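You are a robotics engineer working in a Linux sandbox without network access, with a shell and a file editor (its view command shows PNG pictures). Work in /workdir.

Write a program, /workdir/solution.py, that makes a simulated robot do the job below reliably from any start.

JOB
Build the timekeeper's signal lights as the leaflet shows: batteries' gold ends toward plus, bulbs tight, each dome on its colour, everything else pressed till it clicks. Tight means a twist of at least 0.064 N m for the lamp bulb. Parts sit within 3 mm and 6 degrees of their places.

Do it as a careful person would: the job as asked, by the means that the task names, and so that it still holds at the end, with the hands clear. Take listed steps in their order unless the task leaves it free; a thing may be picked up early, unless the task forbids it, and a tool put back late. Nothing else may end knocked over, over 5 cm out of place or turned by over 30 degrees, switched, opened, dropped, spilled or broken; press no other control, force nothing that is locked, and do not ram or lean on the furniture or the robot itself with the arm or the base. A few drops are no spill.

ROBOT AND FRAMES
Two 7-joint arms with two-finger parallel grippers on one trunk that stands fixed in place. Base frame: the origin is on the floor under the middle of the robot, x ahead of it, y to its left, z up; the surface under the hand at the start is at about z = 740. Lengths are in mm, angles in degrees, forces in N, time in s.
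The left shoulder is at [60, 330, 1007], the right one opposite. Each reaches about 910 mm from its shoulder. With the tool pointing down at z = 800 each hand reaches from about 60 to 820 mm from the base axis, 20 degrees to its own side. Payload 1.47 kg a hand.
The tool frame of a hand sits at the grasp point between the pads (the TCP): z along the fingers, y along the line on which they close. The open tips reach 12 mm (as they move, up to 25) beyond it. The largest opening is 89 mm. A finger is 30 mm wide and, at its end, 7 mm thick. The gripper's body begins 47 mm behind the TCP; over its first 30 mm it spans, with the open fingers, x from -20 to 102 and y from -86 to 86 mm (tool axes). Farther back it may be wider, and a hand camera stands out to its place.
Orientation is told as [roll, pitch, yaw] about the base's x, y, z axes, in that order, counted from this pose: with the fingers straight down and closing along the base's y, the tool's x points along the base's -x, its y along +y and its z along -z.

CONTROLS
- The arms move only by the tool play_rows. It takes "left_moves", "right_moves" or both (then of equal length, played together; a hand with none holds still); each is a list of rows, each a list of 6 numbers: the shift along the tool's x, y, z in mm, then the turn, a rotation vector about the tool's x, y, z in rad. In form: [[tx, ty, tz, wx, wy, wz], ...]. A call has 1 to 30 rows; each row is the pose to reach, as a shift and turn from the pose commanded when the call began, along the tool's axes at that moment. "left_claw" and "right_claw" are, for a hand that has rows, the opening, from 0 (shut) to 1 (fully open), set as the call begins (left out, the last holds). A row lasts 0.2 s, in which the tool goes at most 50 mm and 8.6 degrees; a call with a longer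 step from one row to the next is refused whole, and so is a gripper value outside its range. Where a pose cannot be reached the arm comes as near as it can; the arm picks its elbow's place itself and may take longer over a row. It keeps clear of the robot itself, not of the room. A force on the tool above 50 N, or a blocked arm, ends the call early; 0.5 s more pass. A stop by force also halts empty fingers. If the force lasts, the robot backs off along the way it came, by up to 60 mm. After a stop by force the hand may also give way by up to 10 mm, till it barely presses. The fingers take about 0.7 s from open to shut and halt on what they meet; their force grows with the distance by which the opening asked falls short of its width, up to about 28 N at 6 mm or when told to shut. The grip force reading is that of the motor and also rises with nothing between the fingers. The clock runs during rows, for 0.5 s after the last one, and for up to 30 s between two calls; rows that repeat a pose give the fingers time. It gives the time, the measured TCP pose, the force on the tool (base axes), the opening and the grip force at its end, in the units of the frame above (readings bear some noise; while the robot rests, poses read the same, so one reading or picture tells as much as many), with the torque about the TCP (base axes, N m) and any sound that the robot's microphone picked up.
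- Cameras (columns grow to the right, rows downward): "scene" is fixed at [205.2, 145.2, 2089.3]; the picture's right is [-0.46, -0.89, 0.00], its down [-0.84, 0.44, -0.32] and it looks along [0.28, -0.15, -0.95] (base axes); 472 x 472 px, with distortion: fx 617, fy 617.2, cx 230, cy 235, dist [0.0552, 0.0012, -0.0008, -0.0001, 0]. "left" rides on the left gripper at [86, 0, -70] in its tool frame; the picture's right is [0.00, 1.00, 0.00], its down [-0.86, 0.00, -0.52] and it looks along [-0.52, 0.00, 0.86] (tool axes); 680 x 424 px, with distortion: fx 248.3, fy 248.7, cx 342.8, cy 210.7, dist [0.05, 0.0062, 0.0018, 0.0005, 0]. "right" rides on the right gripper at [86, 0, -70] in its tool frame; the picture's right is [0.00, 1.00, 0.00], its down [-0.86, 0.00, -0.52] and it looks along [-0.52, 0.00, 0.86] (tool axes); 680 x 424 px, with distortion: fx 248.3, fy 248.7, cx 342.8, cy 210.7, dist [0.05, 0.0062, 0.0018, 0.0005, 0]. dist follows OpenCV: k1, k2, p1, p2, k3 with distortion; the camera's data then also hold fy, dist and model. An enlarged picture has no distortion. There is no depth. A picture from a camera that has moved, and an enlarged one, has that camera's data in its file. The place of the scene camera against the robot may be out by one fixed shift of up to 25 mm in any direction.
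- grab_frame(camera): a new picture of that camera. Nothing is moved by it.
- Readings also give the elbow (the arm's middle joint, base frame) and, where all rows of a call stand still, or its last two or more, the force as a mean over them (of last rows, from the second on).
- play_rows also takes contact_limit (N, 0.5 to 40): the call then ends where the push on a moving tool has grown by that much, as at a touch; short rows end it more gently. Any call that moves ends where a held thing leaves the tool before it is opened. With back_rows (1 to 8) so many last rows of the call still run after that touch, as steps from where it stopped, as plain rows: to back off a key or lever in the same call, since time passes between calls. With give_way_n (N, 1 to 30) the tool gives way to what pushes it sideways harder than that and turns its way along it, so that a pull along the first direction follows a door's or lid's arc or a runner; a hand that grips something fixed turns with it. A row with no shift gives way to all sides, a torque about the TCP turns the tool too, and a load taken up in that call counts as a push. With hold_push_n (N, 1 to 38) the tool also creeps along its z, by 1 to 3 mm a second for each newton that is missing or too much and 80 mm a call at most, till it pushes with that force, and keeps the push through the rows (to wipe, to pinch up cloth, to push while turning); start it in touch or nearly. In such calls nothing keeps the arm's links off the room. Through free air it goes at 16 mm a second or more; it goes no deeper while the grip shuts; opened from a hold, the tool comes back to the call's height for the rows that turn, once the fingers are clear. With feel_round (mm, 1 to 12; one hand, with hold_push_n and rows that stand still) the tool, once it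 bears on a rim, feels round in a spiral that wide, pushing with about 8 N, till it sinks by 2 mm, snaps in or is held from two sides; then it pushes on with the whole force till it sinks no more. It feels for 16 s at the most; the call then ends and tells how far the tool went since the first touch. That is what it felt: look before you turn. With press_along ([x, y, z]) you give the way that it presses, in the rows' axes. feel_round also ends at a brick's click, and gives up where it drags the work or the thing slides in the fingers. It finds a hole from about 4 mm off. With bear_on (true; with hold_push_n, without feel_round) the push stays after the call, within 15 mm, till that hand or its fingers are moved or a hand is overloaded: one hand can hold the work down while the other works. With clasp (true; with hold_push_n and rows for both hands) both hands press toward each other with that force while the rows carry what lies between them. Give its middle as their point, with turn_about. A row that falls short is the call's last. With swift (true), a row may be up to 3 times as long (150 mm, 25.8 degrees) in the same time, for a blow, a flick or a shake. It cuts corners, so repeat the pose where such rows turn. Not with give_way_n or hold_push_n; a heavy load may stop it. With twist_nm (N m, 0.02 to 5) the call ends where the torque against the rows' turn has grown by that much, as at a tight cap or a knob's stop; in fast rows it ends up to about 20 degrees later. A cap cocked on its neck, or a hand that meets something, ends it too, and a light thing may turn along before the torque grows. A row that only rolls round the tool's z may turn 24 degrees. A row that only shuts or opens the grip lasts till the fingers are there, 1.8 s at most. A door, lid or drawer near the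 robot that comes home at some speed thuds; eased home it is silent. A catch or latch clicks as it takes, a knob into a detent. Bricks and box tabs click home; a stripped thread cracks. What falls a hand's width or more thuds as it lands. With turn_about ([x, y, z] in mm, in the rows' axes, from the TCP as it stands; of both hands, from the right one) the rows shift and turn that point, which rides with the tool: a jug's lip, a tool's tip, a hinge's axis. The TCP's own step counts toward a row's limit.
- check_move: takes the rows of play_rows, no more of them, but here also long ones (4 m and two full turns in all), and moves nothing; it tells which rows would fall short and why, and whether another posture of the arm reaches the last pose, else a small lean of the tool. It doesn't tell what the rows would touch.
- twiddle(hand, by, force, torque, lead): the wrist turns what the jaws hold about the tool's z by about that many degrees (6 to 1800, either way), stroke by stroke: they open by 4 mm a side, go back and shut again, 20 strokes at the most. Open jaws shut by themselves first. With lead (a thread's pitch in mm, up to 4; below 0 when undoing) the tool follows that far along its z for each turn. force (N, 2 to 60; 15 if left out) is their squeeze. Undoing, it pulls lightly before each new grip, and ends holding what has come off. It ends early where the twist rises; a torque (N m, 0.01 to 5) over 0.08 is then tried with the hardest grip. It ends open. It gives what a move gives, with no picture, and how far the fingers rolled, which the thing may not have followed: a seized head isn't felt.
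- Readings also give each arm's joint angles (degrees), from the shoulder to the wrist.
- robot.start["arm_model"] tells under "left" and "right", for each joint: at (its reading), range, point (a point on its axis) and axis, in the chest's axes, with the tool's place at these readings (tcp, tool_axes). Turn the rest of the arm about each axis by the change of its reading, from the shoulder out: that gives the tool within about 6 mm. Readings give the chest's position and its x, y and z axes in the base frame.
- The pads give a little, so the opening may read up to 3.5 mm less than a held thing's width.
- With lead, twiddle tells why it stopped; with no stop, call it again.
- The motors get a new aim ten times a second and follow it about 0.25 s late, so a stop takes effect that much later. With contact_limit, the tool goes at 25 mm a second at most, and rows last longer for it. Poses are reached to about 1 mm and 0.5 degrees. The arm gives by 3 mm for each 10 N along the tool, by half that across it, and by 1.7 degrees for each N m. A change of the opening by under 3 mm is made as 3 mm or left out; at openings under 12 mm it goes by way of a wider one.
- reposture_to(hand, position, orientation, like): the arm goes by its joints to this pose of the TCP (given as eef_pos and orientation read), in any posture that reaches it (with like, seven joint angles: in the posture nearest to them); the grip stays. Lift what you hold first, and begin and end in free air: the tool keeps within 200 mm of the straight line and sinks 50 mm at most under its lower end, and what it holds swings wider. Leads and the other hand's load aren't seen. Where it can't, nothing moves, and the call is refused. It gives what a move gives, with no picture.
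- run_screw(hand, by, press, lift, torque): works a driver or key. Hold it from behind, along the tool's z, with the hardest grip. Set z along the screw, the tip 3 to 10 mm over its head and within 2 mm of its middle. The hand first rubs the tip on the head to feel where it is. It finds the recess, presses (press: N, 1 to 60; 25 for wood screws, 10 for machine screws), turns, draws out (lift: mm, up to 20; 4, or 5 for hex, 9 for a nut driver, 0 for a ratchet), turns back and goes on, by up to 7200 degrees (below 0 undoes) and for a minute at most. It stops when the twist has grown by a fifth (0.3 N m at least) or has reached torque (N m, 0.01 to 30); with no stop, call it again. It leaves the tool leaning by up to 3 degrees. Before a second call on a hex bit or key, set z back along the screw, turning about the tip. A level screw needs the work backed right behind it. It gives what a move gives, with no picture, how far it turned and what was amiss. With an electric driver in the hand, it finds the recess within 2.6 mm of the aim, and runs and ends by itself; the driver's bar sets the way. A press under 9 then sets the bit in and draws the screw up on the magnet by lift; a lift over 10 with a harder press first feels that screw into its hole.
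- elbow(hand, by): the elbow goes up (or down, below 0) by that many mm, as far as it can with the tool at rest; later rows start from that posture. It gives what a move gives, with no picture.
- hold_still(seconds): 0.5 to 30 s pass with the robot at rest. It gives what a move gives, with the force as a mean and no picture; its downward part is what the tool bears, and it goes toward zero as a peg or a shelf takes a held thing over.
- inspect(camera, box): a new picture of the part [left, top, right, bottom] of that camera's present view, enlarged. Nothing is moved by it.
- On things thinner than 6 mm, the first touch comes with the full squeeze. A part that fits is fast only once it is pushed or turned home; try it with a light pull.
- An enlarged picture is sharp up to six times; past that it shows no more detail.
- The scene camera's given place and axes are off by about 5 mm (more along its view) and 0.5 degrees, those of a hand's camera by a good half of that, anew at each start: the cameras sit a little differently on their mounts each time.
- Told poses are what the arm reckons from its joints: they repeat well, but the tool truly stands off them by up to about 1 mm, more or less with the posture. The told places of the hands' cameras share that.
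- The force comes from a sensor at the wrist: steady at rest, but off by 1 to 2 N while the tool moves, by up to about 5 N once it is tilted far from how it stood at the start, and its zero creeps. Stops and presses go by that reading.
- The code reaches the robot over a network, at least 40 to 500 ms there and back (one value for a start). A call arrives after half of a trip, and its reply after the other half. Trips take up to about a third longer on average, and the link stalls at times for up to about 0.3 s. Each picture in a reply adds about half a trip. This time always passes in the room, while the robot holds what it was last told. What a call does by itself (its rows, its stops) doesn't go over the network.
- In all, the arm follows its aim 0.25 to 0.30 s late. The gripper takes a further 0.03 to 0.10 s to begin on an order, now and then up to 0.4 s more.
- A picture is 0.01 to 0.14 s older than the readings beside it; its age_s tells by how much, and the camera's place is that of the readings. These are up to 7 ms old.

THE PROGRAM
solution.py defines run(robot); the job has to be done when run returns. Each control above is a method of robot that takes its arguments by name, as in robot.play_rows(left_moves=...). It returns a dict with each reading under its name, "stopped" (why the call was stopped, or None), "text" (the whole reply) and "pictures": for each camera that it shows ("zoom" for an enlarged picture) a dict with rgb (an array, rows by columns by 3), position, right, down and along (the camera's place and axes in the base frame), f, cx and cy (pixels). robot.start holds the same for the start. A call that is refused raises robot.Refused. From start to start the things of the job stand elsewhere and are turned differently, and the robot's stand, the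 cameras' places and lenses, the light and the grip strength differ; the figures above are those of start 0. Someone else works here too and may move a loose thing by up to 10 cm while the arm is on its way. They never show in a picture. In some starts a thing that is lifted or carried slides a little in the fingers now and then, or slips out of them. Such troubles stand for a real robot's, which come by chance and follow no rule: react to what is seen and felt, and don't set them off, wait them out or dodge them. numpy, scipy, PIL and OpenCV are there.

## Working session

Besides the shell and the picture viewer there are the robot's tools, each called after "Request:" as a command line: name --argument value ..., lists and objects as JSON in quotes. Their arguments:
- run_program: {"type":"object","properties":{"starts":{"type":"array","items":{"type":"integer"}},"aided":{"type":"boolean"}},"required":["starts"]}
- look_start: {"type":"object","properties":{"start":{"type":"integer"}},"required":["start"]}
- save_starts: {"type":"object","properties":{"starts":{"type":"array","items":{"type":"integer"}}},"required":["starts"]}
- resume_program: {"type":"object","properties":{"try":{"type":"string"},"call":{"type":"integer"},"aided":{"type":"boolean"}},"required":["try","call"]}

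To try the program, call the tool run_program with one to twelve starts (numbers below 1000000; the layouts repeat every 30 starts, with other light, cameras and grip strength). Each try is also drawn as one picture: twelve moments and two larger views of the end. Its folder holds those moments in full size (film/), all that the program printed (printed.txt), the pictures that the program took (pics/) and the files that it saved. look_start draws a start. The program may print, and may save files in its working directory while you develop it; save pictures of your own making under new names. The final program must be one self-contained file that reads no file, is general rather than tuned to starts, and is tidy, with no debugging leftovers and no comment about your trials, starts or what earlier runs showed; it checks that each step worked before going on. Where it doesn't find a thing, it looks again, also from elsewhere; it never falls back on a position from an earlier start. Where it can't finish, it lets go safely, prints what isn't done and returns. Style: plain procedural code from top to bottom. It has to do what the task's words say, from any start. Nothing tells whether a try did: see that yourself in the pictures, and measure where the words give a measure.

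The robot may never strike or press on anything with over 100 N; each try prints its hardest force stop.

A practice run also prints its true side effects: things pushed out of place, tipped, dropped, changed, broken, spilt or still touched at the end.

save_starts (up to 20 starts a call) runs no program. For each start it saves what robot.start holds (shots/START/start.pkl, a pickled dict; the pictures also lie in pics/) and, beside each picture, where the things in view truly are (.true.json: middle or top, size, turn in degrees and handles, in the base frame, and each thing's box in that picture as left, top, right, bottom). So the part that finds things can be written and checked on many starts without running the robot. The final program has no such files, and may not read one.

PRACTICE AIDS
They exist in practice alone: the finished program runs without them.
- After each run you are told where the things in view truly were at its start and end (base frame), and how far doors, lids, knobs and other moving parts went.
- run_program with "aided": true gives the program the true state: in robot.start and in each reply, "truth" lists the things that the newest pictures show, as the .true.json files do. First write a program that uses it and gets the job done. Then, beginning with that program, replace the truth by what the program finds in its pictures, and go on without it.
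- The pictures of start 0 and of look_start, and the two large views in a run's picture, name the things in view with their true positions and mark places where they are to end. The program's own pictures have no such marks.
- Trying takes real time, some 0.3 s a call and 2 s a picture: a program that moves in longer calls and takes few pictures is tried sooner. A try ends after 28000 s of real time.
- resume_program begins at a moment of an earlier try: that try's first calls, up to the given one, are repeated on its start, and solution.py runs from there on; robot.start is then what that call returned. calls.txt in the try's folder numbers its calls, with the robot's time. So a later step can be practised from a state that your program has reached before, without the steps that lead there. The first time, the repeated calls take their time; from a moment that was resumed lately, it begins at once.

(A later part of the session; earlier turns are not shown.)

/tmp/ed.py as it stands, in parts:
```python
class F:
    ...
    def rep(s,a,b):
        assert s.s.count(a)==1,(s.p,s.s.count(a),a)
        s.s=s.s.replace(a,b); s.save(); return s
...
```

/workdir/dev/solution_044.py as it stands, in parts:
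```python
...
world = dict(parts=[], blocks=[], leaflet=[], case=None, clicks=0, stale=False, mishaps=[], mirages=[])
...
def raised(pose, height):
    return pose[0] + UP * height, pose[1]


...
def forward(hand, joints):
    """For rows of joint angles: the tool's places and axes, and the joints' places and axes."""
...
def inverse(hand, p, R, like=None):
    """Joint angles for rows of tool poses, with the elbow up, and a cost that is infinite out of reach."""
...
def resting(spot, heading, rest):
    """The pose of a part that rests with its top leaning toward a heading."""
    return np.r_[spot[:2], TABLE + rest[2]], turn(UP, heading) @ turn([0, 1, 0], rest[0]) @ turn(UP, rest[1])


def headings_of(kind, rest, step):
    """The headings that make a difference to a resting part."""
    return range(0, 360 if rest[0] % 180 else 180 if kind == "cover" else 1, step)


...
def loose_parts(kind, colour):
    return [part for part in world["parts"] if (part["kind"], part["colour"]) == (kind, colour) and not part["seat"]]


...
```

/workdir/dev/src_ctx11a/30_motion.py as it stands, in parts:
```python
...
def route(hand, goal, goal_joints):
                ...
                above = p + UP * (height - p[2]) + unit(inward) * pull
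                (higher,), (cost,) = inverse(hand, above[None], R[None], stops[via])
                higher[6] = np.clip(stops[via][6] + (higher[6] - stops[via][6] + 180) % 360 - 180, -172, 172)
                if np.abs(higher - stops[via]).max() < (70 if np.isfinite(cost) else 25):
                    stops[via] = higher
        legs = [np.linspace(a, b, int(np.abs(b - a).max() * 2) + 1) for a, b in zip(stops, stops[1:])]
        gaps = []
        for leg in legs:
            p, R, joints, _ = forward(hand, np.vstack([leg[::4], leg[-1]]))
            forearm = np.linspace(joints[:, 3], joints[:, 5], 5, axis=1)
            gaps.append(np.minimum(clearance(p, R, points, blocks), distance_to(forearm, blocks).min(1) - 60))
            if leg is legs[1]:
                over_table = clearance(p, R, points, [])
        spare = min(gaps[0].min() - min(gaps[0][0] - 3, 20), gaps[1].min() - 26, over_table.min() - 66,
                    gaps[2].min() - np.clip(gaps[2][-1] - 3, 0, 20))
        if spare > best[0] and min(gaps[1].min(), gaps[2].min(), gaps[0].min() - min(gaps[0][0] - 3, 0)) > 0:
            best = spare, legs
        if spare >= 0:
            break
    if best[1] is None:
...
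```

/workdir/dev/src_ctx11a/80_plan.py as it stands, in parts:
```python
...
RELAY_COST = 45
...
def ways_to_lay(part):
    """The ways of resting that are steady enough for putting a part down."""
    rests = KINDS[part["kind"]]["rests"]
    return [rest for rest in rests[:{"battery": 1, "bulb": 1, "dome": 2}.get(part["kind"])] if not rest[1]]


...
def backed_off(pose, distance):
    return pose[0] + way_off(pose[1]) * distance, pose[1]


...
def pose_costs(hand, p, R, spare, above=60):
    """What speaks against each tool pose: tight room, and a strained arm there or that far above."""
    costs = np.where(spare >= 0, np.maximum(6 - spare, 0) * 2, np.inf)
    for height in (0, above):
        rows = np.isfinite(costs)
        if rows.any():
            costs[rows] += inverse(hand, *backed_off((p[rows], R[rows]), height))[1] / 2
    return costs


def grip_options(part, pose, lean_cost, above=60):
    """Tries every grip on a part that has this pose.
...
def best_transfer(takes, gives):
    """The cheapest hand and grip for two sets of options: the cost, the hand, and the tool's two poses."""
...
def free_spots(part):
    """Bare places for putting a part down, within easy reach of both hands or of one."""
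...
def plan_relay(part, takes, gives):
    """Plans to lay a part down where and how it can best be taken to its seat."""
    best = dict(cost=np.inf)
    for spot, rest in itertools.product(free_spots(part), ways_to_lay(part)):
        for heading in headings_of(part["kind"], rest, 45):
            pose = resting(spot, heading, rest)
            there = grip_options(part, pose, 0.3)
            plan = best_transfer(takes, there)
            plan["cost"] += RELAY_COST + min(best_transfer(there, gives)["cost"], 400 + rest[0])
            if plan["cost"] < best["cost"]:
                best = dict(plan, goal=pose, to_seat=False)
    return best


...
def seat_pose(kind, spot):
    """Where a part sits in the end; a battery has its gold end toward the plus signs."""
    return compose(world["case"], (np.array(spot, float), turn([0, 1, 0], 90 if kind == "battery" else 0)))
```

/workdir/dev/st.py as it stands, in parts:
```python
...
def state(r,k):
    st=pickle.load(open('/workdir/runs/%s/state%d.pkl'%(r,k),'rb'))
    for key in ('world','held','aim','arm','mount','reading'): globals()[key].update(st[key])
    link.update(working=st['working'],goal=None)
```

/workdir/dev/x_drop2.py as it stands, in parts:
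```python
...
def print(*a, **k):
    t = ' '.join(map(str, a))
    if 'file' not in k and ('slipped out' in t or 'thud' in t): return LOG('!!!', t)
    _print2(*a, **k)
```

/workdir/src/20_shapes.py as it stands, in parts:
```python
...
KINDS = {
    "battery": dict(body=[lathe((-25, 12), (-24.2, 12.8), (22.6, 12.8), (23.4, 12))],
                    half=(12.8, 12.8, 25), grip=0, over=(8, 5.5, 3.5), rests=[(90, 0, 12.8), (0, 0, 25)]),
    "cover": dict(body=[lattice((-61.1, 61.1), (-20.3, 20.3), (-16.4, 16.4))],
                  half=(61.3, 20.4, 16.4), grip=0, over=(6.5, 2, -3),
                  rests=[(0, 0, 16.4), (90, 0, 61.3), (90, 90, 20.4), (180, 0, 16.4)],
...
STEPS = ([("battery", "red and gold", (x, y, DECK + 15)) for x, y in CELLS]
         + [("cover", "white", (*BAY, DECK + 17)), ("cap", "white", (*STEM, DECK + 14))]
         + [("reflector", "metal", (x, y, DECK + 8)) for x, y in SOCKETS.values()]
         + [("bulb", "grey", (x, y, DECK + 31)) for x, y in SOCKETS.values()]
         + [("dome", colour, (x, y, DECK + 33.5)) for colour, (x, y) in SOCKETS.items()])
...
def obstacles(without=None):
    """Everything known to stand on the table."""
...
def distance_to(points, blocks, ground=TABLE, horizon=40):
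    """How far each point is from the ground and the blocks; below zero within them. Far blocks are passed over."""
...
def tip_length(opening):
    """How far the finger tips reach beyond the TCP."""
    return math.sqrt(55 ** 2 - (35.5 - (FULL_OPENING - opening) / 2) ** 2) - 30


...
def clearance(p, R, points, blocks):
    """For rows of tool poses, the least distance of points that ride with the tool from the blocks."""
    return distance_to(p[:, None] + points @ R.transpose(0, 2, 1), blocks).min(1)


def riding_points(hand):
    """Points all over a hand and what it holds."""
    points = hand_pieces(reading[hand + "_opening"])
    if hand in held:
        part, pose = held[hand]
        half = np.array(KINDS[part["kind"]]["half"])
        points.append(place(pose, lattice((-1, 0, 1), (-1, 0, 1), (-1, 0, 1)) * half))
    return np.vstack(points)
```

```bash
cd /workdir; python - <<'E'
exec(open('/workdir/dev/ed.py').read())
f=F('src/20_shapes.py')
f.rep('''def riding_points(hand):''','''def forearm_clearance(hand, joints, blocks):
    """The same for the forearm and the wrist, for rows of joint angles."""
    points = forward(hand, joints)[2]
    return distance_to(np.linspace(points[:, 3], points[:, 5], 7, axis=1), blocks, horizon=100).min(1) - 60


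def riding_points(hand):''')
f=F('src/30_motion.py')
f.rep('''            p, R, joints, _ = forward(hand, np.vstack([leg[::4], leg[-1]]))
            forearm = np.linspace(joints[:, 3], joints[:, 5], 5, axis=1)
            gaps.append(np.minimum(clearance(p, R, points, blocks), distance_to(forearm, blocks).min(1) - 60))
''','''            joints = np.vstack([leg[::4], leg[-1]])
            p, R, _, _ = forward(hand, joints)
            gaps.append(np.minimum(clearance(p, R, points, blocks), forearm_clearance(hand, joints, blocks)))
''')
f=F('src/80_plan.py')
f.rep('''            costs[rows] += inverse(hand, *backed_off((p[rows], R[rows]), height))[1] / 2
''','''            joints, strain = inverse(hand, *backed_off((p[rows], R[rows]), height))
            room = forearm_clearance(hand, joints, obstacles())
            costs[rows] += strain / 2 + np.where(room > 9, np.maximum(17 - room, 0) * 2, np.inf)
''')
f.rep('''    """Plans to lay a part down where and how it can best be taken to its seat."""
    best = dict(cost=np.inf)
    for spot, rest in itertools.product(free_spots(part), ways_to_lay(part)):
        for heading in headings_of(part["kind"], rest, 45):
            pose = resting(spot, heading, rest)
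            there = grip_options(part, pose, 0.3)
            plan = best_transfer(takes, there)
            plan["cost"] += RELAY_COST + min(best_transfer(there, gives)["cost"], 400 + rest[0])
            if plan["cost"] < best["cost"]:
                best = dict(plan, goal=pose, to_seat=False)
    return best
''','''    """Plans to lay a part down where and how it can best be taken to its seat, at once or by one more stop."""
    stops = [(resting(spot, heading, rest), rest[0]) for spot in free_spots(part) for rest in ways_to_lay(part)
             for heading in headings_of(part["kind"], rest, 45)]
    options = [grip_options(part, pose, 0.3) for pose, _ in stops]
    direct = [best_transfer(there, gives)["cost"] for there in options]
    best = dict(cost=np.inf)
    for (pose, tilt), there, at_once in zip(stops, options, direct):
        by_stop = min(best_transfer(there, other)["cost"] + RELAY_COST + cost for other, cost in zip(options, direct))
        plan = best_transfer(takes, there)
        plan["cost"] += RELAY_COST + min(at_once, by_stop, 500 + tilt)
        if plan["cost"] < best["cost"]:
            best = dict(plan, goal=pose, to_seat=False)
    return best
''')
E
dev/build.sh; cat dev/off0.py; nproc
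cat > dev/b_plan2.py <<'E'
exec(open('/workdir/dev/st.py').read())
from multiprocessing import Pool
OLD={}
exec(open('/workdir/dev/solution_044.py').read(),OLD)
def one(r):
    out=[]
    for k in range(13):
        if not os.path.exists('/workdir/runs/%s/state%d.pkl'%(r,k)): continue
        state(r,k); world['mishaps']=[]; kind,col,spot=STEPS[k]; res=[]
        world.setdefault('leaflet',[])
        for key in ('world','held','aim','arm','mount','reading','link'): OLD[key].update(globals()[key])
        for G in (OLD,globals()):
            res.append(min([G['plan_transfer'](p,seat_pose(kind,spot))['cost'] for p in loose_parts(kind,col)] or [0]))
            if kind!='reflector':
                part=dict(kind=kind,pose=seat_pose(kind,spot)); ht=KINDS[kind]['half'][1 if kind=='battery' else 2]
                try: G['plan_from_above'](raised(part['pose'],24)[0],0,(28,42),part,4) if kind=='bulb' else G['plan_from_above'](raised(part['pose'],ht)[0],tip_length(0),[0],part,16)
                except (Setback,OLD['Setback']): res[-1]=-1
        if not abs(res[0]-res[1])<5 and res[0]!=res[1] or res[1]<0: out.append((k,kind,*np.round(res).tolist()))
    return r,out
R=sorted(os.path.dirname(f).split('/')[-1] for f in glob.glob('/workdir/runs/0[34]*_start20*/state0.pkl'))
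import sys; sys.modules['x']=sys.modules['__main__']
with Pool(2) as p:
    for r,o in p.imap(one,R):
        if o: print(r,o,flush=True)
print(len(R))
E
time python dev/b_plan2.py
```

```text
import glob,pickle,time,sys
sys.path.insert(0,'/workdir/dev')
for _f in sorted(glob.glob('/workdir/src/[1-9]*.py')): pass
_src=''.join(open(f).read() for f in sorted(glob.glob('/workdir/src/[1-9]*.py')))
open('/tmp/_sol.py','w').write(_src)
exec(compile(_src,'/tmp/_sol.py','exec'))
from ds import *
np.set_printoptions(precision=2,suppress=True,linewidth=190)
NAMES={'thick battery':'battery','battery cover':'cover','button cap':'cap','lamp reflector':'reflector','lamp bulb':'bulb','green dome':'dome','amber dome':'dome','red dome':'dome'}
def true_pose(t):
    k=NAMES[t['name']]; c=np.array(t['centre'],float); y=t['yaw']
    if k=='battery': R=turn(UP,y)@turn([0,1,0],90-t['tilt'])
    elif k in('bulb','dome') and t['tilt']>0: R=turn(UP,y)@turn([0,1,0],-t['tilt'])
    else: R=turn(UP,y)
    return c,R
def true_case(T):
    c=[t for t in T if t['name']=='signal case'][0]
    return (np.array(c['centre'][:2]+[0.]),turn(UP,c['yaw']))
def calibrated(s):
    d=load(s); case,m=pickle.load(open('/workdir/dev/cal.pkl','rb'))[s]
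    for x in d['data']: x['view']=corrected(x['view'],m[x['view']['hand']])
    world['case']=case; mount.update(m)
    return d
COL={'thick battery':'red and gold','battery cover':'white','button cap':'white','lamp reflector':'grey','lamp bulb':'grey','green dome':'green','amber dome':'amber','red dome':'red'}
def draw(v,pose,pieces,colour,reach=1.5,up=1,crop=None,base=None):
    im=cv2.resize(v['rgb'] if base is None else base,None,fx=up,fy=up,interpolation=cv2.INTER_LINEAR).copy()
    pts,n,e,w,sc=find_edges(v,pose,pieces,colour,reach)
    U=lambda p:tuple(int(x) for x in np.round((p+.5)*up-.5))
    for p,q,k in zip(project(v,place(pose,pts)),e,w):
        cv2.circle(im,U(q),1,(255,255,0) if k>.5 else(255,0,255),-1); cv2.circle(im,U(p),0,(0,0,255),-1)
    if crop:
        c=np.array(U(project(v,pose[0]))); h=crop*up//2; im=np.pad(im,((h,h),(h,h),(0,0)))
        c=np.clip(c,0,[im.shape[1]-2*h,im.shape[0]-2*h]); im=im[c[1]:c[1]+2*h,c[0]:c[0]+2*h]
    return im
2
036_start2004 [(11, 'dome', 37.0, 52.0)]
036_start2005 [(10, 'dome', 36.0, 43.0)]
Still running in the background as job /tmp/bash_jobs.1000/31766bc25d68 (pid 17749)./workdir/dev/b_plan2.py:18: RuntimeWarning: invalid value encountered in scalar subtract
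  if not abs(res[0]-res[1])<5 and res[0]!=res[1] or res[1]<0: out.append((k,kind,*np.round(res).tolist()))
/workdir/dev/b_plan2.py:18: RuntimeWarning: invalid value encountered in scalar subtract
  if not abs(res[0]-res[1])<5 and res[0]!=res[1] or res[1]<0: out.append((k,kind,*np.round(res).tolist()))
```

```bash
cd /workdir; cat src/70_find.py src/75_fallen.py; cat /tmp/bash_jobs.1000/31766bc25d68/stdout | tail -8
```

```text
# ---------------------------------------------------------------- finding the parts

ON_TABLE = (20, 20, 0.3, 0.3, 0.3, 20)
PROPPED = (20, 20, 4, 6, 6, 20)


def resting(spot, heading, rest):
    """The pose of a part that rests with its top leaning toward a heading."""
    return np.r_[spot[:2], TABLE + rest[2]], turn(UP, heading) @ turn([0, 1, 0], rest[0]) @ turn(UP, rest[1])


def headings_of(kind, rest, step):
    """The headings that make a difference to a resting part."""
    return range(0, 360 if rest[0] % 180 else 180 if kind == "cover" else 1, step)


def is_over_case(spot, margin=0.0):
    return bool((np.abs(place(invert(world["case"]), spot)[:2]) < np.array([130, 78]) + margin).all())


def end_for_end(pose):
    return pose[0], pose[1] @ turn([1, 0, 0], 180)


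def near_rim(view, pose):
    """A reflector's rim on the camera's side; that of its underside is a little narrower."""
    return [lathe((8, 20.5) if facing(view, pose) > 0 else (-8, 19.5))]


def fit_rim(view, pose):
    return fit_outline([view], pose, near_rim(view, pose), "metal", ON_TABLE, (2.5, 1.5, 1.2))


def hollow_shows(view, kind, pose):
    """The share of the hollow's edge that the picture shows where it would be with that pose."""
    colour, any_edge = ("none", 0.09) if kind == "reflector" else ("shade", 0.0)
    _, on_edge, seen = fit_outline([view], pose, [KINDS[kind]["hollow"]], colour, (0.6,) * 6, (1.3, 1.1),
                                   any_edge=any_edge)
    return on_edge if seen > 0.6 else np.nan


def is_reversed(view, kind, pose):
    """Whether the picture shows that a part's ends are the other way round."""
    toward = facing(view, pose)
    if kind == "battery":
        golden = likeness(view, "amber") - likeness(view, "red")
        top, bottom = (sample(golden, project(view, place(pose, lathe((end * 17, 9), (end * 20, 9))))).mean()
                       for end in (1, -1))
        return top * (toward > -0.8) < bottom * (toward < 0.8)
    if kind == "reflector" and abs(toward) > 0.975:
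        return fit_rim(view, end_for_end(pose))[1] > fit_rim(view, pose)[1] + 0.2
    if "hollow" not in KINDS[kind] or abs(toward) < 0.35:
        return False
    return hollow_shows(view, kind, end_for_end(pose)) > 0.42 if toward > 0 else hollow_shows(view, kind, pose) < 0.22


def blobs_of(view, colour):
    """The patches of that colour, with their glints and holes filled, whole and parted at their necks.

    Gives for each its mask, and a mask of where the picture can speak against a part that makes the patch.
    """
    pale, per_mm = colour in ("white", "grey"), view["f"] / (view["pose"][0][2] - TABLE)
    mask = likeness(view, colour) > (0.8 if pale else 0.5)
    if colour == "white":
        mask |= (likeness(view, "grey") > 0.35) & (likeness(view, "table") < 0.2)     # white in the shade
    mask = (mask * unhidden(view)).astype(np.uint8)
    glint = int((3 if pale else 6) * per_mm) | 1
    mask = cv2.morphologyEx(mask, cv2.MORPH_OPEN, np.ones((3, 3)))
    mask = cv2.morphologyEx(mask, cv2.MORPH_CLOSE, cv2.getStructuringElement(cv2.MORPH_ELLIPSE, (glint, glint)))
    for contour in cv2.findContours(mask, cv2.RETR_EXTERNAL, cv2.CHAIN_APPROX_SIMPLE)[0]:
        if cv2.contourArea(contour) < 150:
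            continue
        blob = cv2.drawContours(np.zeros_like(mask), [contour], -1, 1, -1)
        yield blob.astype(np.float32), unhidden(view)
        depth = cv2.distanceTransform(blob, cv2.DIST_L2, 5) / per_mm
        owners = max((cv2.distanceTransformWithLabels((depth < neck).astype(np.uint8), cv2.DIST_L2, 5)[1]
                      for neck in (10, 12.5, 15, 18)), key=np.max)
        for owner in range(1, owners.max() + 1) if owners.max() > 1 else ():
            yield (blob * (owners == owner)).astype(np.float32), unhidden(view) * (blob * (owners != owner) == 0)


def overlap(shape, blob):
    common = float(np.vdot(shape, blob))
    return common / (shape.sum() + blob.sum() - common)


def middle_of(mask):
    moments = cv2.moments(mask)
    return np.array([moments["m10"], moments["m01"]]) / max(moments["m00"], 1)


def body_points(kind, pose):
    return place(pose, np.vstack(KINDS[kind]["body"]))


def is_beside_something(kind, pose, margin=4):
    """Whether a part is so near to something else that it may be propped up by it."""
    others = [other for other in obstacles() if np.linalg.norm(other[0] - pose[0]) > 20]
    return distance_to(pose[0][None], others, 0)[0] < max(KINDS[kind]["half"]) + margin


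def explain_blob(view, blob, telling, kind, colour):
    """The resting part that best accounts for a patch: its score and its pose."""
    def scored(pose, pieces, freedom):
        pose, on_edge, seen = fit_outline([view], pose, pieces, colour, freedom)
        return on_edge * overlap(silhouette(view, pose, pieces) * telling, blob) * ramp(seen, 0.4, 0.9), pose, pieces

    best, middle = (0.0, None, None), middle_of(blob)
    for rest in KINDS[kind]["rests"] + KINDS[kind].get("propped", []):
        rough = resting(on_level(view, middle, TABLE + rest[2]), 0, rest)
        if rest not in KINDS[kind]["rests"] and not is_beside_something(kind, rough, 20):
            continue
        for pieces in outlines_of(kind, view, rough):
            spot = on_level(view, middle, place(rough, np.vstack(pieces).mean(0))[2])
            if not 0.4 < silhouette(view, resting(spot, 0, rest), pieces).sum() / blob.sum() < 2.2:
                continue
            guesses = []
            for heading in headings_of(kind, rest, 12):
                p, R = resting(spot, heading, rest)
                p += spot - on_level(view, middle_of(silhouette(view, (p, R), pieces) * telling), spot[2])
                guesses.append((overlap(silhouette(view, (p, R), pieces) * telling, blob), heading, (p, R)))
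            for share, _, pose in sorted(guesses, reverse=True)[:3]:
                if share > 0.5:
                    score, *fit = scored(pose, pieces, ON_TABLE)
                    score *= 1 if rest is KINDS[kind]["rests"][0] else 0.9
                    best = max(best, (score, *fit), key=lambda fit: fit[0])
    score, pose, pieces = best
    if 0.1 < score < 0.6 and is_beside_something(kind, pose):
        better, propped, _ = scored(pose, pieces, PROPPED)
        if better > score + 0.15 and body_points(kind, propped)[:, 2].min() > TABLE - 3:
            score, pose = better - 0.15, propped
    return score, end_for_end(pose) if score >= 0.3 and is_reversed(view, kind, pose) else pose


def find_reflectors(view):
    """Reflectors mirror the table, so they are found by their round rims. Gives scores and poses."""
    likeness(view, "metal")
    tones, height = view["tones"], TABLE + 16
    field, usable = 0, cv2.erode(charted(view, 1.0, height), np.ones((3, 3))) > 0.99
    for tone, enough in ((tones["light"], 0.05), (tones["redness"] + tones["blueness"], 0.03)):
        slope = np.gradient(charted(view, cv2.GaussianBlur(tone, (0, 0), view["f"] / 500), height))
        slope = slope[0] + 1j * slope[1]
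        field = field + slope ** 2 / (np.abs(slope) ** 2 + enough ** 2) * usable / 2
    across, along = np.mgrid[-40:41:2, -40:41:2]
    kernel = ring_kernel(19, 22) * np.exp(2j * np.arctan2(along, across))
    score = cv2.filter2D(field.real, -1, kernel.real) + cv2.filter2D(field.imag, -1, kernel.imag)
    found = []
    for cell in np.argwhere((score == cv2.dilate(score, np.ones((15, 15)))) & (score > 0.14)):
        upright = resting(CHART[tuple(cell)], 0, (0, 0, 8))
        pose, on_edge, seen = max(fit_rim(view, upright), fit_rim(view, end_for_end(upright)),
                                  key=lambda fit: fit[1] - 0.2 * (fit[0][1][2, 2] < 0))
        floor = project(view, pose[0] + lathe((-8, 2), (-8, 5), (-8, 8)))
        wall = project(view, pose[0] + lathe((2, 15), (5, 17)))
        painted = sum(sample(likeness(view, colour), pixels).mean()
                      for colour, pixels in (("red and gold", floor), ("wood", floor), ("green", wall), ("blue", wall)))
        found.append((on_edge * seen * ramp(-painted, -0.6, -0.2) * ramp(score[tuple(cell)], 0, 0.3), pose))
    return [fit for fit in found if fit[0] > 0.48]


def tipped_guesses(view, field, middle):
    """For every lean of a reflector: how well its edges can match a field of edges near a pixel, and its pose then."""
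    body = KINDS["reflector"]["body"]
    per_mm = view["f"] / (view["pose"][0][2] - TABLE - 20)
    shifts = lattice(range(-12, 13), range(-12, 13), [0])[:, :2] * per_mm
    for tilt in (10, 25, 38, 51, 64, 77, 90):
        rest = tilt, 0, 20.5 * math.sin(math.radians(tilt)) + 8 * math.cos(math.radians(tilt))
        for heading in range(0, 360, 15 if tilt > 30 else 45):
            pose = resting(on_level(view, middle, TABLE + rest[2]), heading, rest)
            outlines = [outline(view, pose, pieces, 32) for pieces in (body, near_rim(view, pose))]
            points, normals = map(np.vstack, zip(*outlines))
            doubled = (normals @ [1, 1j]) ** 2
            seen = sample(field, project(view, place(pose, points)) + shifts[:, None])
            match = seen[..., 0] @ doubled.real + seen[..., 1] @ doubled.imag
            yield match.max() / len(points), (on_level(view, middle + shifts[match.argmax()], pose[0][2]), pose[1])


def find_tipped_reflectors(view, flat_ones):
    """Reflectors that lean or stand on their rims, found near grey patches by their edges. Gives scores and poses."""
    body, found = KINDS["reflector"]["body"], []
    down, across = np.gradient(cv2.GaussianBlur(view["rgb"].astype(np.float32), (0, 0), 1), axis=(0, 1))
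    field = np.dstack([(across ** 2 - down ** 2).sum(2), (2 * across * down).sum(2)])
    field /= (across ** 2 + down ** 2).sum(2, keepdims=True) + 9
    field = cv2.GaussianBlur(field, (0, 0), 0.6 * view["f"] / (view["pose"][0][2] - TABLE))
    for blob, _ in blobs_of(view, "grey"):
        spot = on_level(view, middle_of(blob), TABLE + 16)
        if (any(score > 0.85 and np.linalg.norm(pose[0] - spot) < 25 for score, pose in flat_ones)
                or not 0.2 < blob.sum() / max(silhouette(view, (spot, np.eye(3)), body).sum(), 1) < 1.2):
            continue
        fits = []
        for _, pose in sorted(tipped_guesses(view, field, middle_of(blob)), key=lambda guess: -guess[0])[:5]:
            pose, on_edge, seen = fit_outline([view], pose, body, "metal", (4, 4, 2, 3, 3, 5), (3, 2, 1.5, 1.2),
                                              any_edge=MIRRORED_EDGE)
            _, on_rim, _ = fit_outline([view], pose, near_rim(view, pose), "none", (0.5,) * 6, (1.3,), any_edge=0.2)
            within = np.vdot(silhouette(view, pose, body), blob) / blob.sum()
            fits.append((on_edge * on_rim * ramp(within, 0.7, 0.95) * ramp(seen, 0.4, 0.9), pose))
        score, pose = max(fits, key=lambda fit: fit[0])
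        if abs(pose[1][2, 2]) < 0.95:
            found.append((score, end_for_end(pose) if is_reversed(view, "reflector", pose) else pose))
    return found


def sight(view, sorts, tipped_too=True):
    """The parts of these kinds and colours that a picture shows resting on the table, each with a score."""
    found = []
    for kind, colour in sorts:
        if kind == "reflector":
            fits = find_reflectors(view)
            fits += find_tipped_reflectors(view, fits) if tipped_too else []
        else:
            fits = [explain_blob(view, *blob, kind, colour) for blob in blobs_of(view, colour)]
        for score, pose in fits:
            if score < 0.3 or is_over_case(pose[0]):
                continue
            shape = silhouette(view, pose, KINDS[kind]["body"])
            band = (cv2.dilate(shape, np.ones((15, 15))) - cv2.dilate(shape, np.ones((5, 5)))) * unhidden(view)
            ground = np.vdot(band, likeness(view, "table") + likeness(view, "wood")) / band.sum()
            if ground > 0.25:
                found.append(dict(kind=kind, colour=colour, pose=pose, score=score))
    return sorted(found, key=lambda part: -part["score"])


def agreed(sightings):
    """Merges sightings from several pictures, the best supported first, one for each place."""
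    for part in sightings:
        part["support"] = sum(other["score"] ** 2 for other in sightings
                              if (other["kind"], other["colour"]) == (part["kind"], part["colour"])
                              and np.linalg.norm(other["pose"][0] - part["pose"][0]) < 9)
    merged = []
    for part in sorted(sightings, key=lambda part: -part["support"] - part["score"]):
        if all(np.linalg.norm((other["pose"][0] - part["pose"][0])[:2]) > 24 for other in merged):
            merged.append(part)
    return merged


def patches(mask, close, clear):
    """Outlines in mm of the patches of a chart, with gaps and specks of these sizes taken out."""
    mask = cv2.morphologyEx(mask.astype(np.uint8), cv2.MORPH_CLOSE, np.ones((close // 2 | 1,) * 2))
    mask = cv2.morphologyEx(mask, cv2.MORPH_OPEN, np.ones((clear // 2 | 1,) * 2))
    return [CHART[contour[:, 0, 1], contour[:, 0, 0]].astype(np.float32)
            for contour in cv2.findContours(mask, cv2.RETR_EXTERNAL, cv2.CHAIN_APPROX_NONE)[0]]


def find_obstacles(views):
    """Charts the bare table and notes what else stands on it: wooden holders and cloth."""
    def share(colour, height):
        return (sum(charted(view, likeness(view, colour), height) for view in views)
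                / np.maximum(sum(charted(view, 1.0, height) for view in views), 0.5))

    def standing(patch, height):
        middle, size, angle = cv2.minAreaRect(patch)
        return block((np.r_[middle, TABLE + height / 2], turn(UP, angle)), np.r_[np.add(size, 4), height] / 2)

    world["bare"] = np.max([charted(view, likeness(view, "table"), TABLE) for view in views], 0) > 0.6
    world["blocks"] = []
    for patch in patches(share("wood", TABLE + 12) > 0.4, 16, 20):
        length = max(cv2.minAreaRect(patch)[1])
        if length < 220:
            world["blocks"].append(standing(patch, 20 if length > 145 else 10))
    for patch in patches(share("blue", TABLE + 20) > 0.4, 16, 50):
        if not is_over_case(np.r_[patch.mean(0), 0], 30) and abs(patch[:, 1].mean()) > 450:
            world["blocks"].append(standing(patch, 70))


def find_leaflet(views):
    """The leaflet leans on its stand behind the work, where a wide stretch of the table is hidden."""
    seen = np.max([charted(view, 1.0, TABLE) for view in views], 0)
    hidden = (seen > 0.9) & ~world["bare"] & (np.abs(CHART[..., 1]) < 540) & (CHART[..., 0] > 600)
    known = case_blocks() + [piece for part in world["parts"] for piece in part_blocks(part)] + world["blocks"]
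    hidden &= distance_to(np.dstack([CHART, np.full(hidden.shape, TABLE + 15)]), known) > 10
    sheets = [patch for patch in patches(hidden, 10, 30) if np.ptp(patch[:, 1]) > 200]
    if sheets:
        hull = cv2.convexHull(max(sheets, key=cv2.contourArea))
        corners = cv2.approxPolyDP(hull, 7, True)[:, 0]
        ends = np.stack([corners, np.roll(corners, -1, 0)], 1)
        start, end = ends[np.argmax(ends[:, 0, 1] - ends[:, 1, 1])]
        axes = turn(UP, heading_of(end - start) + 90) @ turn([0, 1, 0], 35)
        middle = np.r_[(start + end) / 2, TABLE] + axes @ [90, 0, 162]
        world["leaflet"] = [block((middle, axes), (94, np.linalg.norm(end - start) / 2 + 6, 166))]


# ---------------------------------------------------------------- finding a part that fell on the case

KNOWN_EDGE = 0.3    # what an edge counts for that is hidden or belongs to something else
LEAST_MATCH = {"battery": 0.58, "cover": 0.54, "cap": 0.7, "reflector": 0.74, "bulb": 0.54, "dome": 0.5}


def is_on_case(part):
    return is_over_case(part["pose"][0], 60) and body_points(part["kind"], part["pose"])[:, 2].min() > TABLE + 12


def per_mm_on_deck(view):
    return view["f"] / (view["pose"][0][2] - DECK)


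def accounted_for(view):
    """1 where a picture shows the fingers or an edge of the case's fittings or of a seated part, else 0."""
    fittings = (((DECK + 2, 10), (DECK + 20, 10)), ((DECK + 5, 22.5),), ((DECK, 27.5),), ((DECK, 31.7),))
    known = [(world["case"], [lathe(*profile) + [x, y, 0]]) for x, y in SOCKETS.values() for profile in fittings]
    known += [(part["pose"], body) for part in world["parts"] if part["seat"] for body in telling_edges(part["kind"])]
    mask, width = 1 - unhidden(view), np.ones((int(2 * per_mm_on_deck(view)) | 1,) * 2)
    for pose, body in known:
        mask = np.maximum(mask, cv2.morphologyEx(silhouette(view, pose, body), cv2.MORPH_GRADIENT, width))
    return mask


def edge_maps(view, colour, reach):
    """For sixteen directions in a picture: how clearly a thing of that colour ends that way, within that many mm."""
    down, across = np.gradient(cv2.GaussianBlur(view["rgb"].astype(np.float32), (0, 0), 0.8), axis=(0, 1))
    like_down, like_across = np.gradient(cv2.GaussianBlur(likeness(view, colour), (0, 0), 2))
    spread, known, maps = int(2 * reach * per_mm_on_deck(view)) | 1, accounted_for(view), []
    for x, y, _ in turn(UP, np.arange(16) * 22.5)[:, :, 0].tolist():
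        sharp = np.linalg.norm(across * x + down * y, axis=2) - 2 * np.linalg.norm(down * x - across * y, axis=2)
        ends = ramp(-(like_across * x + like_down * y), 0, 0.2) + (0.7 if colour == "metal" else 0.4)
        edges = np.where(known, KNOWN_EDGE, np.minimum(ends, 1) * ramp(sharp, 0.5, 5))
        maps.append(cv2.GaussianBlur(cv2.dilate(edges, np.ones((spread, spread))), (0, 0), spread / 5))
    return np.array(maps)


def all_leans(kind):
    """Axes for every way in which a part may lie, as far as its outline tells them apart."""
    if kind == "cover":
        return [turn(UP, heading) @ turn([0, 1, 0], pitch) @ turn([1, 0, 0], roll)
                for heading in range(0, 180, 6) for pitch in (-20, -10, 0, 10, 20) for roll in np.arange(8) * 22.5]
    return [turn(UP, heading) @ turn([0, 1, 0], tilt) for tilt in range(0, 181 if kind in ("bulb", "dome") else 91, 15)
            for heading in np.linspace(0, 360, 1 + int(23 * math.sin(math.radians(tilt))), endpoint=False)]


def likely_spots(views, kind, colour):
    """The places over the case that best have that colour in all the pictures, in groups of near ones."""
    least, most = min(KINDS[kind]["half"]), max(KINDS[kind]["half"])
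    grid = lattice(range(-148, 149, 4), range(-96, 97, 4), np.arange(least - 2, 36 + min(most, 2 * least), 4) + DECK)
    spots, likely = place(world["case"], grid), 1
    for view in views:
        like = likeness(view, "metal" if colour == "white" else colour) * unhidden(view) + (1 - unhidden(view)) / 2
        like = cv2.GaussianBlur(like, (0, 0), 0.5 * least * per_mm_on_deck(view))
        likely *= 0.1 + sample(like, project(view, spots).reshape(75, -1, 2)).ravel()
    for part in world["parts"]:
        if part["seat"] and (kind != "dome" or part["kind"] == "cover"):
            likely *= distance_to(spots, part_blocks(part)) > least - 6
    best = np.argsort(-likely)[:min(np.count_nonzero(likely), 4000 if kind == "cover" else 40000)]
    cells = (grid[best, :2] + [150, 100]) // 40 @ [10, 1]
    return [spots[best[cells == cell]] for cell in np.unique(cells)]


def telling_edges(kind):
    """The bodies whose outlines give a part away."""
    return [KINDS[kind]["body"]] + [[lathe((8, 20.2))]] * (kind == "reflector")


def edge_match(views, maps, kind, spots, R):
    """How well the outlines of a part with these axes match the maps of edges at each of some near places."""
    middle, match = spots.mean(0), 0
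    for view, edges in zip(views, maps):
        points, normals = map(np.vstack, zip(*(outline(view, (middle, R), body, 32) for body in telling_edges(kind))))
        depths = (np.vstack([middle, spots]) - view["pose"][0]) @ view["pose"][1][:, 2]
        offsets = project(view, place((middle, R), points)) - project(view, middle)
        pixels = np.round(project(view, spots)[:, None] + offsets * (depths[0] / depths[1:])[:, None, None])
        columns, rows = np.clip(pixels.astype(int), 0, np.array(edges.shape[:0:-1]) - 1).transpose(2, 0, 1)
        match = match + edges[np.round(np.angle(normals @ [1, 1j]) * 8 / np.pi).astype(int), rows, columns].mean(1)
    return match / len(views) * (spots[:, 2] + body_points(kind, (0 * middle, R))[:, 2].min() > DECK - 5)


def find_fallen(views, kind, colour):
    """Tries every pose for a part that lies anyhow on the case. Gives the best match and its pose."""
    wide, narrow = ([edge_maps(view, colour, reach) for view in views] for reach in (2.5, 1.1))
    rough, tried, found = [], [], []
    for spots, R in itertools.product(likely_spots(views, kind, colour), all_leans(kind)):
        match = edge_match(views, wide, kind, spots, R)
        rough.append((match.max(), (spots[match.argmax()], R)))
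    for _, pose in sorted(rough, key=lambda fit: -fit[0]):
        if len(tried) < 40 and sum(np.linalg.norm(other - pose[0]) < 9 for other in tried) < 6:
            tried.append(pose[0])
            pose = fit_outline(views, pose, telling_edges(kind)[-1], colour, (4, 4, 4, 7, 7, 7),
                               (4, 3, 2, 1.5, 1.2), any_edge=0.1)[0]
            found.append((edge_match(views, narrow, kind, pose[0][None], pose[1])[0], pose))
    match, pose = max(found, key=lambda fit: fit[0])
    clearest = (min if kind == "battery" else max)(views, key=lambda view: abs(facing(view, pose)))
    return match, end_for_end(pose) if is_reversed(clearest, kind, pose) else pose
        cv2.circle(im,U(q),1,(255,255,0) if k>.5 else(255,0,255),-1); cv2.circle(im,U(p),0,(0,0,255),-1)
    if crop:
        c=np.array(U(project(v,pose[0]))); h=crop*up//2; im=np.pad(im,((h,h),(h,h),(0,0)))
        c=np.clip(c,0,[im.shape[1]-2*h,im.shape[0]-2*h]); im=im[c[1]:c[1]+2*h,c[0]:c[0]+2*h]
    return im
2
036_start2004 [(11, 'dome', 37.0, 52.0)]
036_start2005 [(10, 'dome', 36.0, 43.0)]
```

```bash
cd /workdir; ls -d runs/0[34]*_start20*/state0.pkl | wc -l; time timeout 560 python dev/b_loc.py '047_start1009' '047_start1004' ; cat /tmp/bash_jobs.1000/31766bc25d68/stdout | tail -6
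```

```text
34
047_start1009 253 cover NONE believed [768.01 298.63 756.1 ] 0.85 ([779.0, 261.0, 760.0], 90)
047_start1009 545 bulb err [-1.04 13.27 13.79] tilt 169/76 edge 0.68
047_start1009 602 bulb err [  9.57   2.5  -14.38] tilt 75/0 edge 0.42
047_start1009 604 bulb err [-0.79  1.84 -0.19] tilt 169/0 edge 0.45
047_start1009 606 bulb err [  9.43   3.1  -14.38] tilt 75/0 edge 0.44
047_start1009 608 bulb err [-0.75  2.05 -0.19] tilt 169/0 edge 0.46
047_start1009 610 bulb err [  8.5    5.09 -14.38] tilt 75/0 edge 0.41
047_start1009 628 bulb err [ 2.5  -1.39 -0.19] tilt 169/0 edge 0.47
047_start1009 643 bulb err [ 1.76  4.01 -0.19] tilt 169/0 edge 0.47
74 [[ 0.84  2.1  19.17]
 [ 0.36  1.02  1.33]]
        c=np.array(U(project(v,pose[0]))); h=crop*up//2; im=np.pad(im,((h,h),(h,h),(0,0)))
        c=np.clip(c,0,[im.shape[1]-2*h,im.shape[0]-2*h]); im=im[c[1]:c[1]+2*h,c[0]:c[0]+2*h]
    return im
2
036_start2004 [(11, 'dome', 37.0, 52.0)]
036_start2005 [(10, 'dome', 36.0, 43.0)]
real	0m37.453s
user	0m19.312s
sys	0m0.307s
```

```bash
cd /workdir; grep -n "STEP\|!!!\|CHART" runs/047_start1009/log.txt | tail -32 | cut -c1-200; cat dev/b_chart.py;  cat /tmp/bash_jobs.1000/31766bc25d68/stdout | tail -6
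```

```text
621:STEP 6 reflector metal call 443 real 1065
673:STEP 7 bulb grey call 469 real 1110
727:STEP 8 bulb grey call 509 real 1237
746:!!!   [524] after ['heard: thud']
749:!!! DROP bulb 110 mm pitch 75
750:!!! Setback: the bulb has slipped out
762:  CHART [('dom', [745.0, -1.0], 0.95), ('dom', [726.0, 146.0], 0.98), ('bul', [723.0, 70.0], 0.79), ('dom', [729.0, -147.0], 0.62), ('bul', [367.0, -115.0], 0.56)]
780:!!! pluck bulb True
835:STEP 9 bulb grey call 598 real 1458
848:!!! Setback: the bulb is not where it was
860:  CHART [('dom', [745.0, -1.0], 0.96), ('dom', [726.0, 146.0], 0.98), ('dom', [730.0, -147.0], 0.62), ('bul', [369.0, -114.0], 0.56)]
877:!!! pluck bulb True
883:!!! drag bulb
961:STEP 10 dome green call 694 real 1757
981:!!!   [710] after ['heard: thud']
984:!!! DROP dome 110 mm pitch 42
985:!!! Setback: the dome has slipped out
999:  CHART [('dom', [726.0, 146.0], 0.98), ('dom', [751.0, 4.0], 0.82), ('dom', [730.0, -148.0], 0.65)]
1014:!!! Setback: the dome is not between the fingers
1029:!!! Setback: the dome is not between the fingers
1047:!!! pluck dome True
1058:!!! Setback: the dome is not between the fingers
1070:!!! Setback: the dome is not between the fingers
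1080:!!! Setback: the dome is not between the fingers
1085:!!! drag dome
1102:!!! Setback: the dome is not between the fingers
1198:!!! Setback: the dome does not go into its seat
1220:!!! Setback: the dome is not between the fingers
1230:!!! Setback: the dome is not between the fingers
1231:!!! Stopped: the dome could not be fitted
1232:!!! Not done: dome, dome, dome
1236:!!! end clock 1871 real 2211
_main=__name__; __name__='x'
exec(open('/workdir/dev/vv.py').read())
__name__=_main
from multiprocessing import Pool
def groups(pats):
    out=[]
    for pat in pats:
        for r in sorted(glob.glob('/workdir/runs/'+pat)):
            g=[]
            for f in sorted(glob.glob(r+'/v*.pkl')):
                d=pickle.load(open(f,'rb'))
                if d['who']=='survey':
                    g.append(d['n'])
                    if len(g)==6: out.append((r.split('/')[-1],g)); g=[]
                else: g=[]
    return out
def one(job):
    r,ns=job; D=[loadv(r,n) for n in ns]; st=pickle.load(open(sorted(glob.glob('/workdir/runs/%s/state*.pkl'%r))[0],'rb'))
    world.update(st['world']); arm.update(st['arm']); world['parts']=D[0]['parts']; t0=time.time()
    views=[corrected(d['view'],st['mount'][d['view']['hand']]) for d in D]
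    if ns[0]>30: update_case(views)
    else: world['parts']=[]
    chart_table(views,STEPS[D[0]['step']][:2] if ns[0]>30 else ()); T={}
    for d in D:
        for t in d['truth']:
            if t['name'] in NAMES: T[(t['name'],tuple(np.round(np.array(t['centre'])/25)))]=t
    T=list(T.values()); o=[]; used=set()
    for m in world['parts']:
        near=[(np.linalg.norm((m['pose'][0]-t['centre'])[:2]),i) for i,t in enumerate(T) if NAMES[t['name']]==m['kind'] and (m['kind']!='dome' or m['colour'] in t['name'])]
        e,i=min(near or [(99,0)])
        if m['seat']: used.add(i); continue
        if e>14: o.append('FALSE %s %s %.2f'%(m['kind'],m['pose'][0].round(),m['score']))
        else:
            used|={j for x,j in near if x<14}; a=angle_between(m['pose'][1][:,2],UP); tt=T[i]['tilt']; f=lambda a:min(a,180-a)
            if m['kind']!='battery' and abs(f(a)-f(tt))>15: o.append('TILT %s %d/%d'%(m['kind'],a,tt))
    o+=['MISS %s %s t%d'%(T[i]['name'],T[i]['centre'],T[i]['tilt']) for i in range(len(T)) if i not in used]
    return r,ns[0],o,time.time()-t0
G=groups(sys.argv[1:]); ts=[]
with Pool(2) as p:
    for r,n,o,t in p.imap(one,G):
        ts.append(t)
        if o: print(r,n,o,flush=True)
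print(len(G),'groups; time',np.percentile(ts,[50,100]))
        c=np.array(U(project(v,pose[0]))); h=crop*up//2; im=np.pad(im,((h,h),(h,h),(0,0)))
        c=np.clip(c,0,[im.shape[1]-2*h,im.shape[0]-2*h]); im=im[c[1]:c[1]+2*h,c[0]:c[0]+2*h]
    return im
2
036_start2004 [(11, 'dome', 37.0, 52.0)]
036_start2005 [(10, 'dome', 36.0, 43.0)]
```

```bash
cd /workdir; sed -n 985,1050p runs/047_start1009/log.txt | cut -c1-220; ps aux | grep b_plan2 | head
```

```text
!!! Setback: the dome has slipped out
  #713 1524s <module>/recover play l [740.9  -4.9 938.1] F[0.1 0.1 1.4] op 0.0   J63,59,-41,67,-47,50,106
  #714 1525s park/travel repo l [ 705.6   12.4 1050.4] F[-0.1  0.7  1.3] op 0.0   J70,43,-44,78,-50,53,101
  #715 1528s park/travel repo l [ 547.7  561.8 1017.4] F[0.4 0.5 0.1] op 0.0   J6,8,-23,103,-24,65,50
  #716 1531s park/travel repo l [ 230.6  619.4 1050.4] F[0.2 0.4 0.4] op 0.0   J-60,-28,1,129,0,78,0
  #717 1533s park/travel repo l [ 230.   620.2 1029.7] F[0.1 0.2 0.4] op 0.0   J-60,-28,0,133,0,74,0
  #718 1535s survey/travel repo r [ 356.2 -230.1 1069.1] F[-0.3 -0.2  0.6] op 42.5   J18,-46,3,142,-3,68,22
  #720 1537s survey/travel repo r [ 527.  -230.3 1068.6] F[0.  0.9 0.5] op 42.5   J15,-12,-1,118,-4,58,15
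  #722 1540s survey/travel repo r [ 697.3 -230.5 1069.5] F[-0.1  0.3  1. ] op 42.5   J12,21,-3,77,-1,65,9
  #724 1542s park/travel repo r [ 229.5 -620.2 1030. ] F[ 0.  -0.1  0.5] op 42.5   J-60,-27,0,132,0,75,0
  #725 1545s survey/travel repo l [ 356.4  229.9 1069.3] F[-0.2  0.3  0.8] op 0.0   J18,-45,3,142,-4,68,22
  #727 1547s survey/travel repo l [ 527.2  230.  1069.4] F[-0.2  0.2  0.9] op 0.0   J13,-12,0,118,-4,58,15
  #729 1549s survey/travel repo l [ 696.8  230.3 1069.6] F[-0.2  0.6  0.8] op 0.0   J10,21,-1,77,-2,65,10
    case ok=True d[-0.3  0.9] dyaw 0.20 [-0.5  0. ]
  CHART [('dom', [726.0, 146.0], 0.98), ('dom', [751.0, 4.0], 0.82), ('dom', [730.0, -148.0], 0.65)]
  #731 1552s go_to_view/travel repo l [700.7  34.6 872. ] F[-0.3  0.6  0.7] op 0.0   J23,38,0,84,2,38,-7
  #732 1554s go_to_view/travel play l [701.3  33.7 872.5] F[-0.1  0.1  0.7] op 0.0   J23,38,0,84,2,38,-7
    fit fit_loose dome d[0.  0.1 0. ] rot 0.9 edge 0.19 seen 1.00 est-true [-0.7  6.4 -7.2] tilt 135
    fit fit_loose dome d[-0. -0.  0.] rot 0.1 edge 0.44 seen 1.00 est-true [10.6  3.2 -7.2] tilt 135
  PLAN dome [762.6   1.2 766.8] cost 94 right to_seat False lean 15/15 [ 660.  -300.   766.8]
  #734 1568s close_in/set_opening play r [ 229.9 -620.  1029.7] F[-0.2 -0.4  0.5] op 74.5   J-60,-27,0,133,0,75,0
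  #735 1570s park/travel repo l [576.5 490.5 994.8] F[-0.2  0.7  0.7] op 0.0   J-16,5,-1,108,1,56,-3
  #736 1572s park/travel repo l [ 230.2  620.  1030.6] F[0.2 0.7 0.2] op 0.0   J-60,-27,0,132,0,75,0
  #737 1575s close_in/travel repo r [ 617.6 -505.  1015.1] F[0.  0.  0.5] op 74.5   J-16,14,0,92,0,65,2
  #738 1577s close_in/travel repo r [749.2  -4.7 860.5] F[0.2 0.5 0.5] op 74.5   J25,58,0,50,-1,56,5
  #739 1578s close_in/travel repo r [760.5  -0.2 827.7] F[0.1 0.  0.3] op 74.5   J25,65,0,43,-1,56,5
  #740 1580s close_in/travel play r [760.2  -0.1 826.6] F[0.  0.2 0.5] op 74.5   J25,65,0,43,-1,56,5
    fit fit_loose dome d[ 0.8  0.3 -0.3] rot 0.3 edge 0.23 seen 1.00 est-true [11.4  3.5 -7.5] tilt 135
    fit close_in dome d[ 1.   0.3 -0. ] rot 0.3 edge 0.24 seen 1.00 est-true [12.3  3.8 -7.5] tilt 135
!!! Setback: the dome is not between the fingers
  #742 1583s <module>/recover play r [760.3   0.1 899.9] F[0.  0.3 0.5] op 74.5   J25,65,0,30,-1,68,5
  #743 1586s go_to_view/travel repo r [712.3  30.1 872.2] F[-0.3  0.6  1.2] op 74.5   J37,60,-8,43,-11,67,67
    fit fit_loose dome d[-0.9  0.4  0. ] rot 2.6 edge 0.44 seen 1.00 est-true [ 9.7  3.6 -7.2] tilt 135
    fit fit_loose dome d[ 0.  0. -0.] rot 0.0 edge 0.47 seen 1.00 est-true [ 6.9  8.3 -7.2] tilt 135
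  PLAN dome [758.9   6.3 766.8] cost 101 left to_seat False lean 15/0 [670.  350.  766.8]
  #745 1600s close_in/set_opening play l [ 230.   620.5 1029.8] F[-0.3  0.2  0.1] op 74.1   J-60,-27,0,132,0,75,0
  #746 1603s park/travel repo r [ 610.9 -500.8 1022.3] F[0.  0.  0.3] op 74.5   J-10,16,-5,88,-5,71,33
  #747 1605s park/travel repo r [ 229.9 -619.4 1030.2] F[ 0.2 -0.3  0.3] op 74.5   J-60,-28,0,133,0,74,0
  #748 1608s close_in/travel repo l [ 603.6  496.1 1008.4] F[0.1 0.4 0.6] op 74.1   J-21,12,4,96,1,64,-59
  #749 1610s close_in/travel repo l [737.2  24.3 860.3] F[0.  0.3 0.5] op 74.1   J20,53,4,59,3,54,-118
  #750 1612s close_in/travel repo l [749.7  18.4 826.4] F[-0.2  0.2  0.7] op 74.1   J20,60,4,52,3,54,-118
  #751 1614s close_in/travel play l [749.4  18.3 824.6] F[-0.1  0.3  0.5] op 74.1   J20,60,4,53,3,53,-118
    fit fit_loose dome d[ 0.2 -0.1  0.2] rot 0.3 edge 0.32 seen 1.00 est-true [ 7.1  8.3 -7. ] tilt 135
    fit close_in dome d[ 0.8 -0.1  0. ] rot 0.8 edge 0.22 seen 1.00 est-true [ 7.9  8.2 -7. ] tilt 135
!!! Setback: the dome is not between the fingers
  #753 1617s <module>/recover play l [748.3  17.5 899.8] F[-0.2  0.5  0.6] op 74.1   J20,56,5,46,2,63,-117
  #754 1619s go_to_view/travel repo l [729.8  56.7 872.8] F[0.  0.2 0.3] op 74.1   J14,46,7,70,9,49,-46
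    fit fit_loose dome d[0.6 0.  0. ] rot 1.8 edge 0.48 seen 1.00 est-true [ 7.5  8.4 -7.2] tilt 135
    fit fit_loose dome d[0. 0. 0.] rot 0.0 edge 0.46 seen 1.00 est-true [10.2  3.7 -7.2] tilt 135
  #756 1622s pluck/set_opening play l [729.8  56.6 872.6] F[-0.1  0.2  0.4] op 63.2   J14,46,7,70,9,49,-46
  #757 1624s pluck/travel repo l [746.   14.7 859.6] F[0.3 0.3 0.5] op 63.2   J25,59,-1,47,1,61,46
  #758 1626s pluck/travel repo l [754.7  11.  830.8] F[0.  0.9 0.7] op 63.2   J25,65,-1,40,1,61,46
  #759 1627s pluck/travel play l [755.4  10.7 831.7] F[0.1 0.3 0.5] op 63.2   J25,66,-1,40,1,61,46
  #760 1631s make_grippable/pluck play l [757.6   3.5 782.5] F[0.  0.2 0.6] op 63.2 {'contact_limit': 5}  J25,72,-1,36,1,59,46
  #761 1633s make_grippable/pluck play l [757.6   3.6 782.5] F[-0.1  0.3  0.8] op 54.1   J25,72,-1,36,1,59,46
  #762 1636s make_grippable/pluck play l [758.1   3.2 831.9] F[-0.1  0.3  0.4] op 54.1   J25,70,-1,31,1,65,46
  #763 1638s put_aside/travel repo l [736.6  13.2 899.8] F[0.2 0.  0.1] op 54.1   J25,55,-1,48,1,64,46
  #764 1641s put_aside/travel repo l [379.    3.4 899.9] F[0.  0.5 0.2] op 54.1   J41,-3,3,136,2,37,-48
  #765 1642s put_aside/travel repo l [378.9   3.5 822.2] F[0.1 0.3 0.6] op 54.1   J41,6,4,140,2,23,-48
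  #766 1646s put_aside/set_down play l [379.7   3.2 782.7] F[0.1 0.6 1. ] op 53.7 {'contact_limit': 4} ['stopped in row 20 (left hand): the force on the tool changed by as much as was asked; the commanded pose now l'] J4
  #767 1648s set_down/let_go play l [379.7   3.2 782.7] F[0.  0.4 0.6] op 68.3   J41,12,4,140,2,17,-47
  #768 1650s set_down/let_go play l [374.4   3.8 827.4] F[-0.2  0.3  0.5] op 68.3   J40,4,4,140,2,24,-47
!!! pluck dome True
  #769 1652s go_to_view/travel repo l [375.    3.4 860.4] F[-0.1  0.2  0.6] op 68.3   J40,0,5,139,2,30,-47
  #770 1653s go_to_view/travel repo l [379.6  58.5 872.4] F[-0.1  0.5  0.1] op 68.3   J37,-7,-1,145,28,33,-77
    fit fit_loose dome d[-6.2 -0.5  0. ] rot 8.2 edge 0.47 seen 1.00 est-true [ -0.2 -10.5  -6.2] tilt 134
agent    17850  0.0  0.0   4320  2548 ?        S    23:30   0:00 grep b_plan2
```

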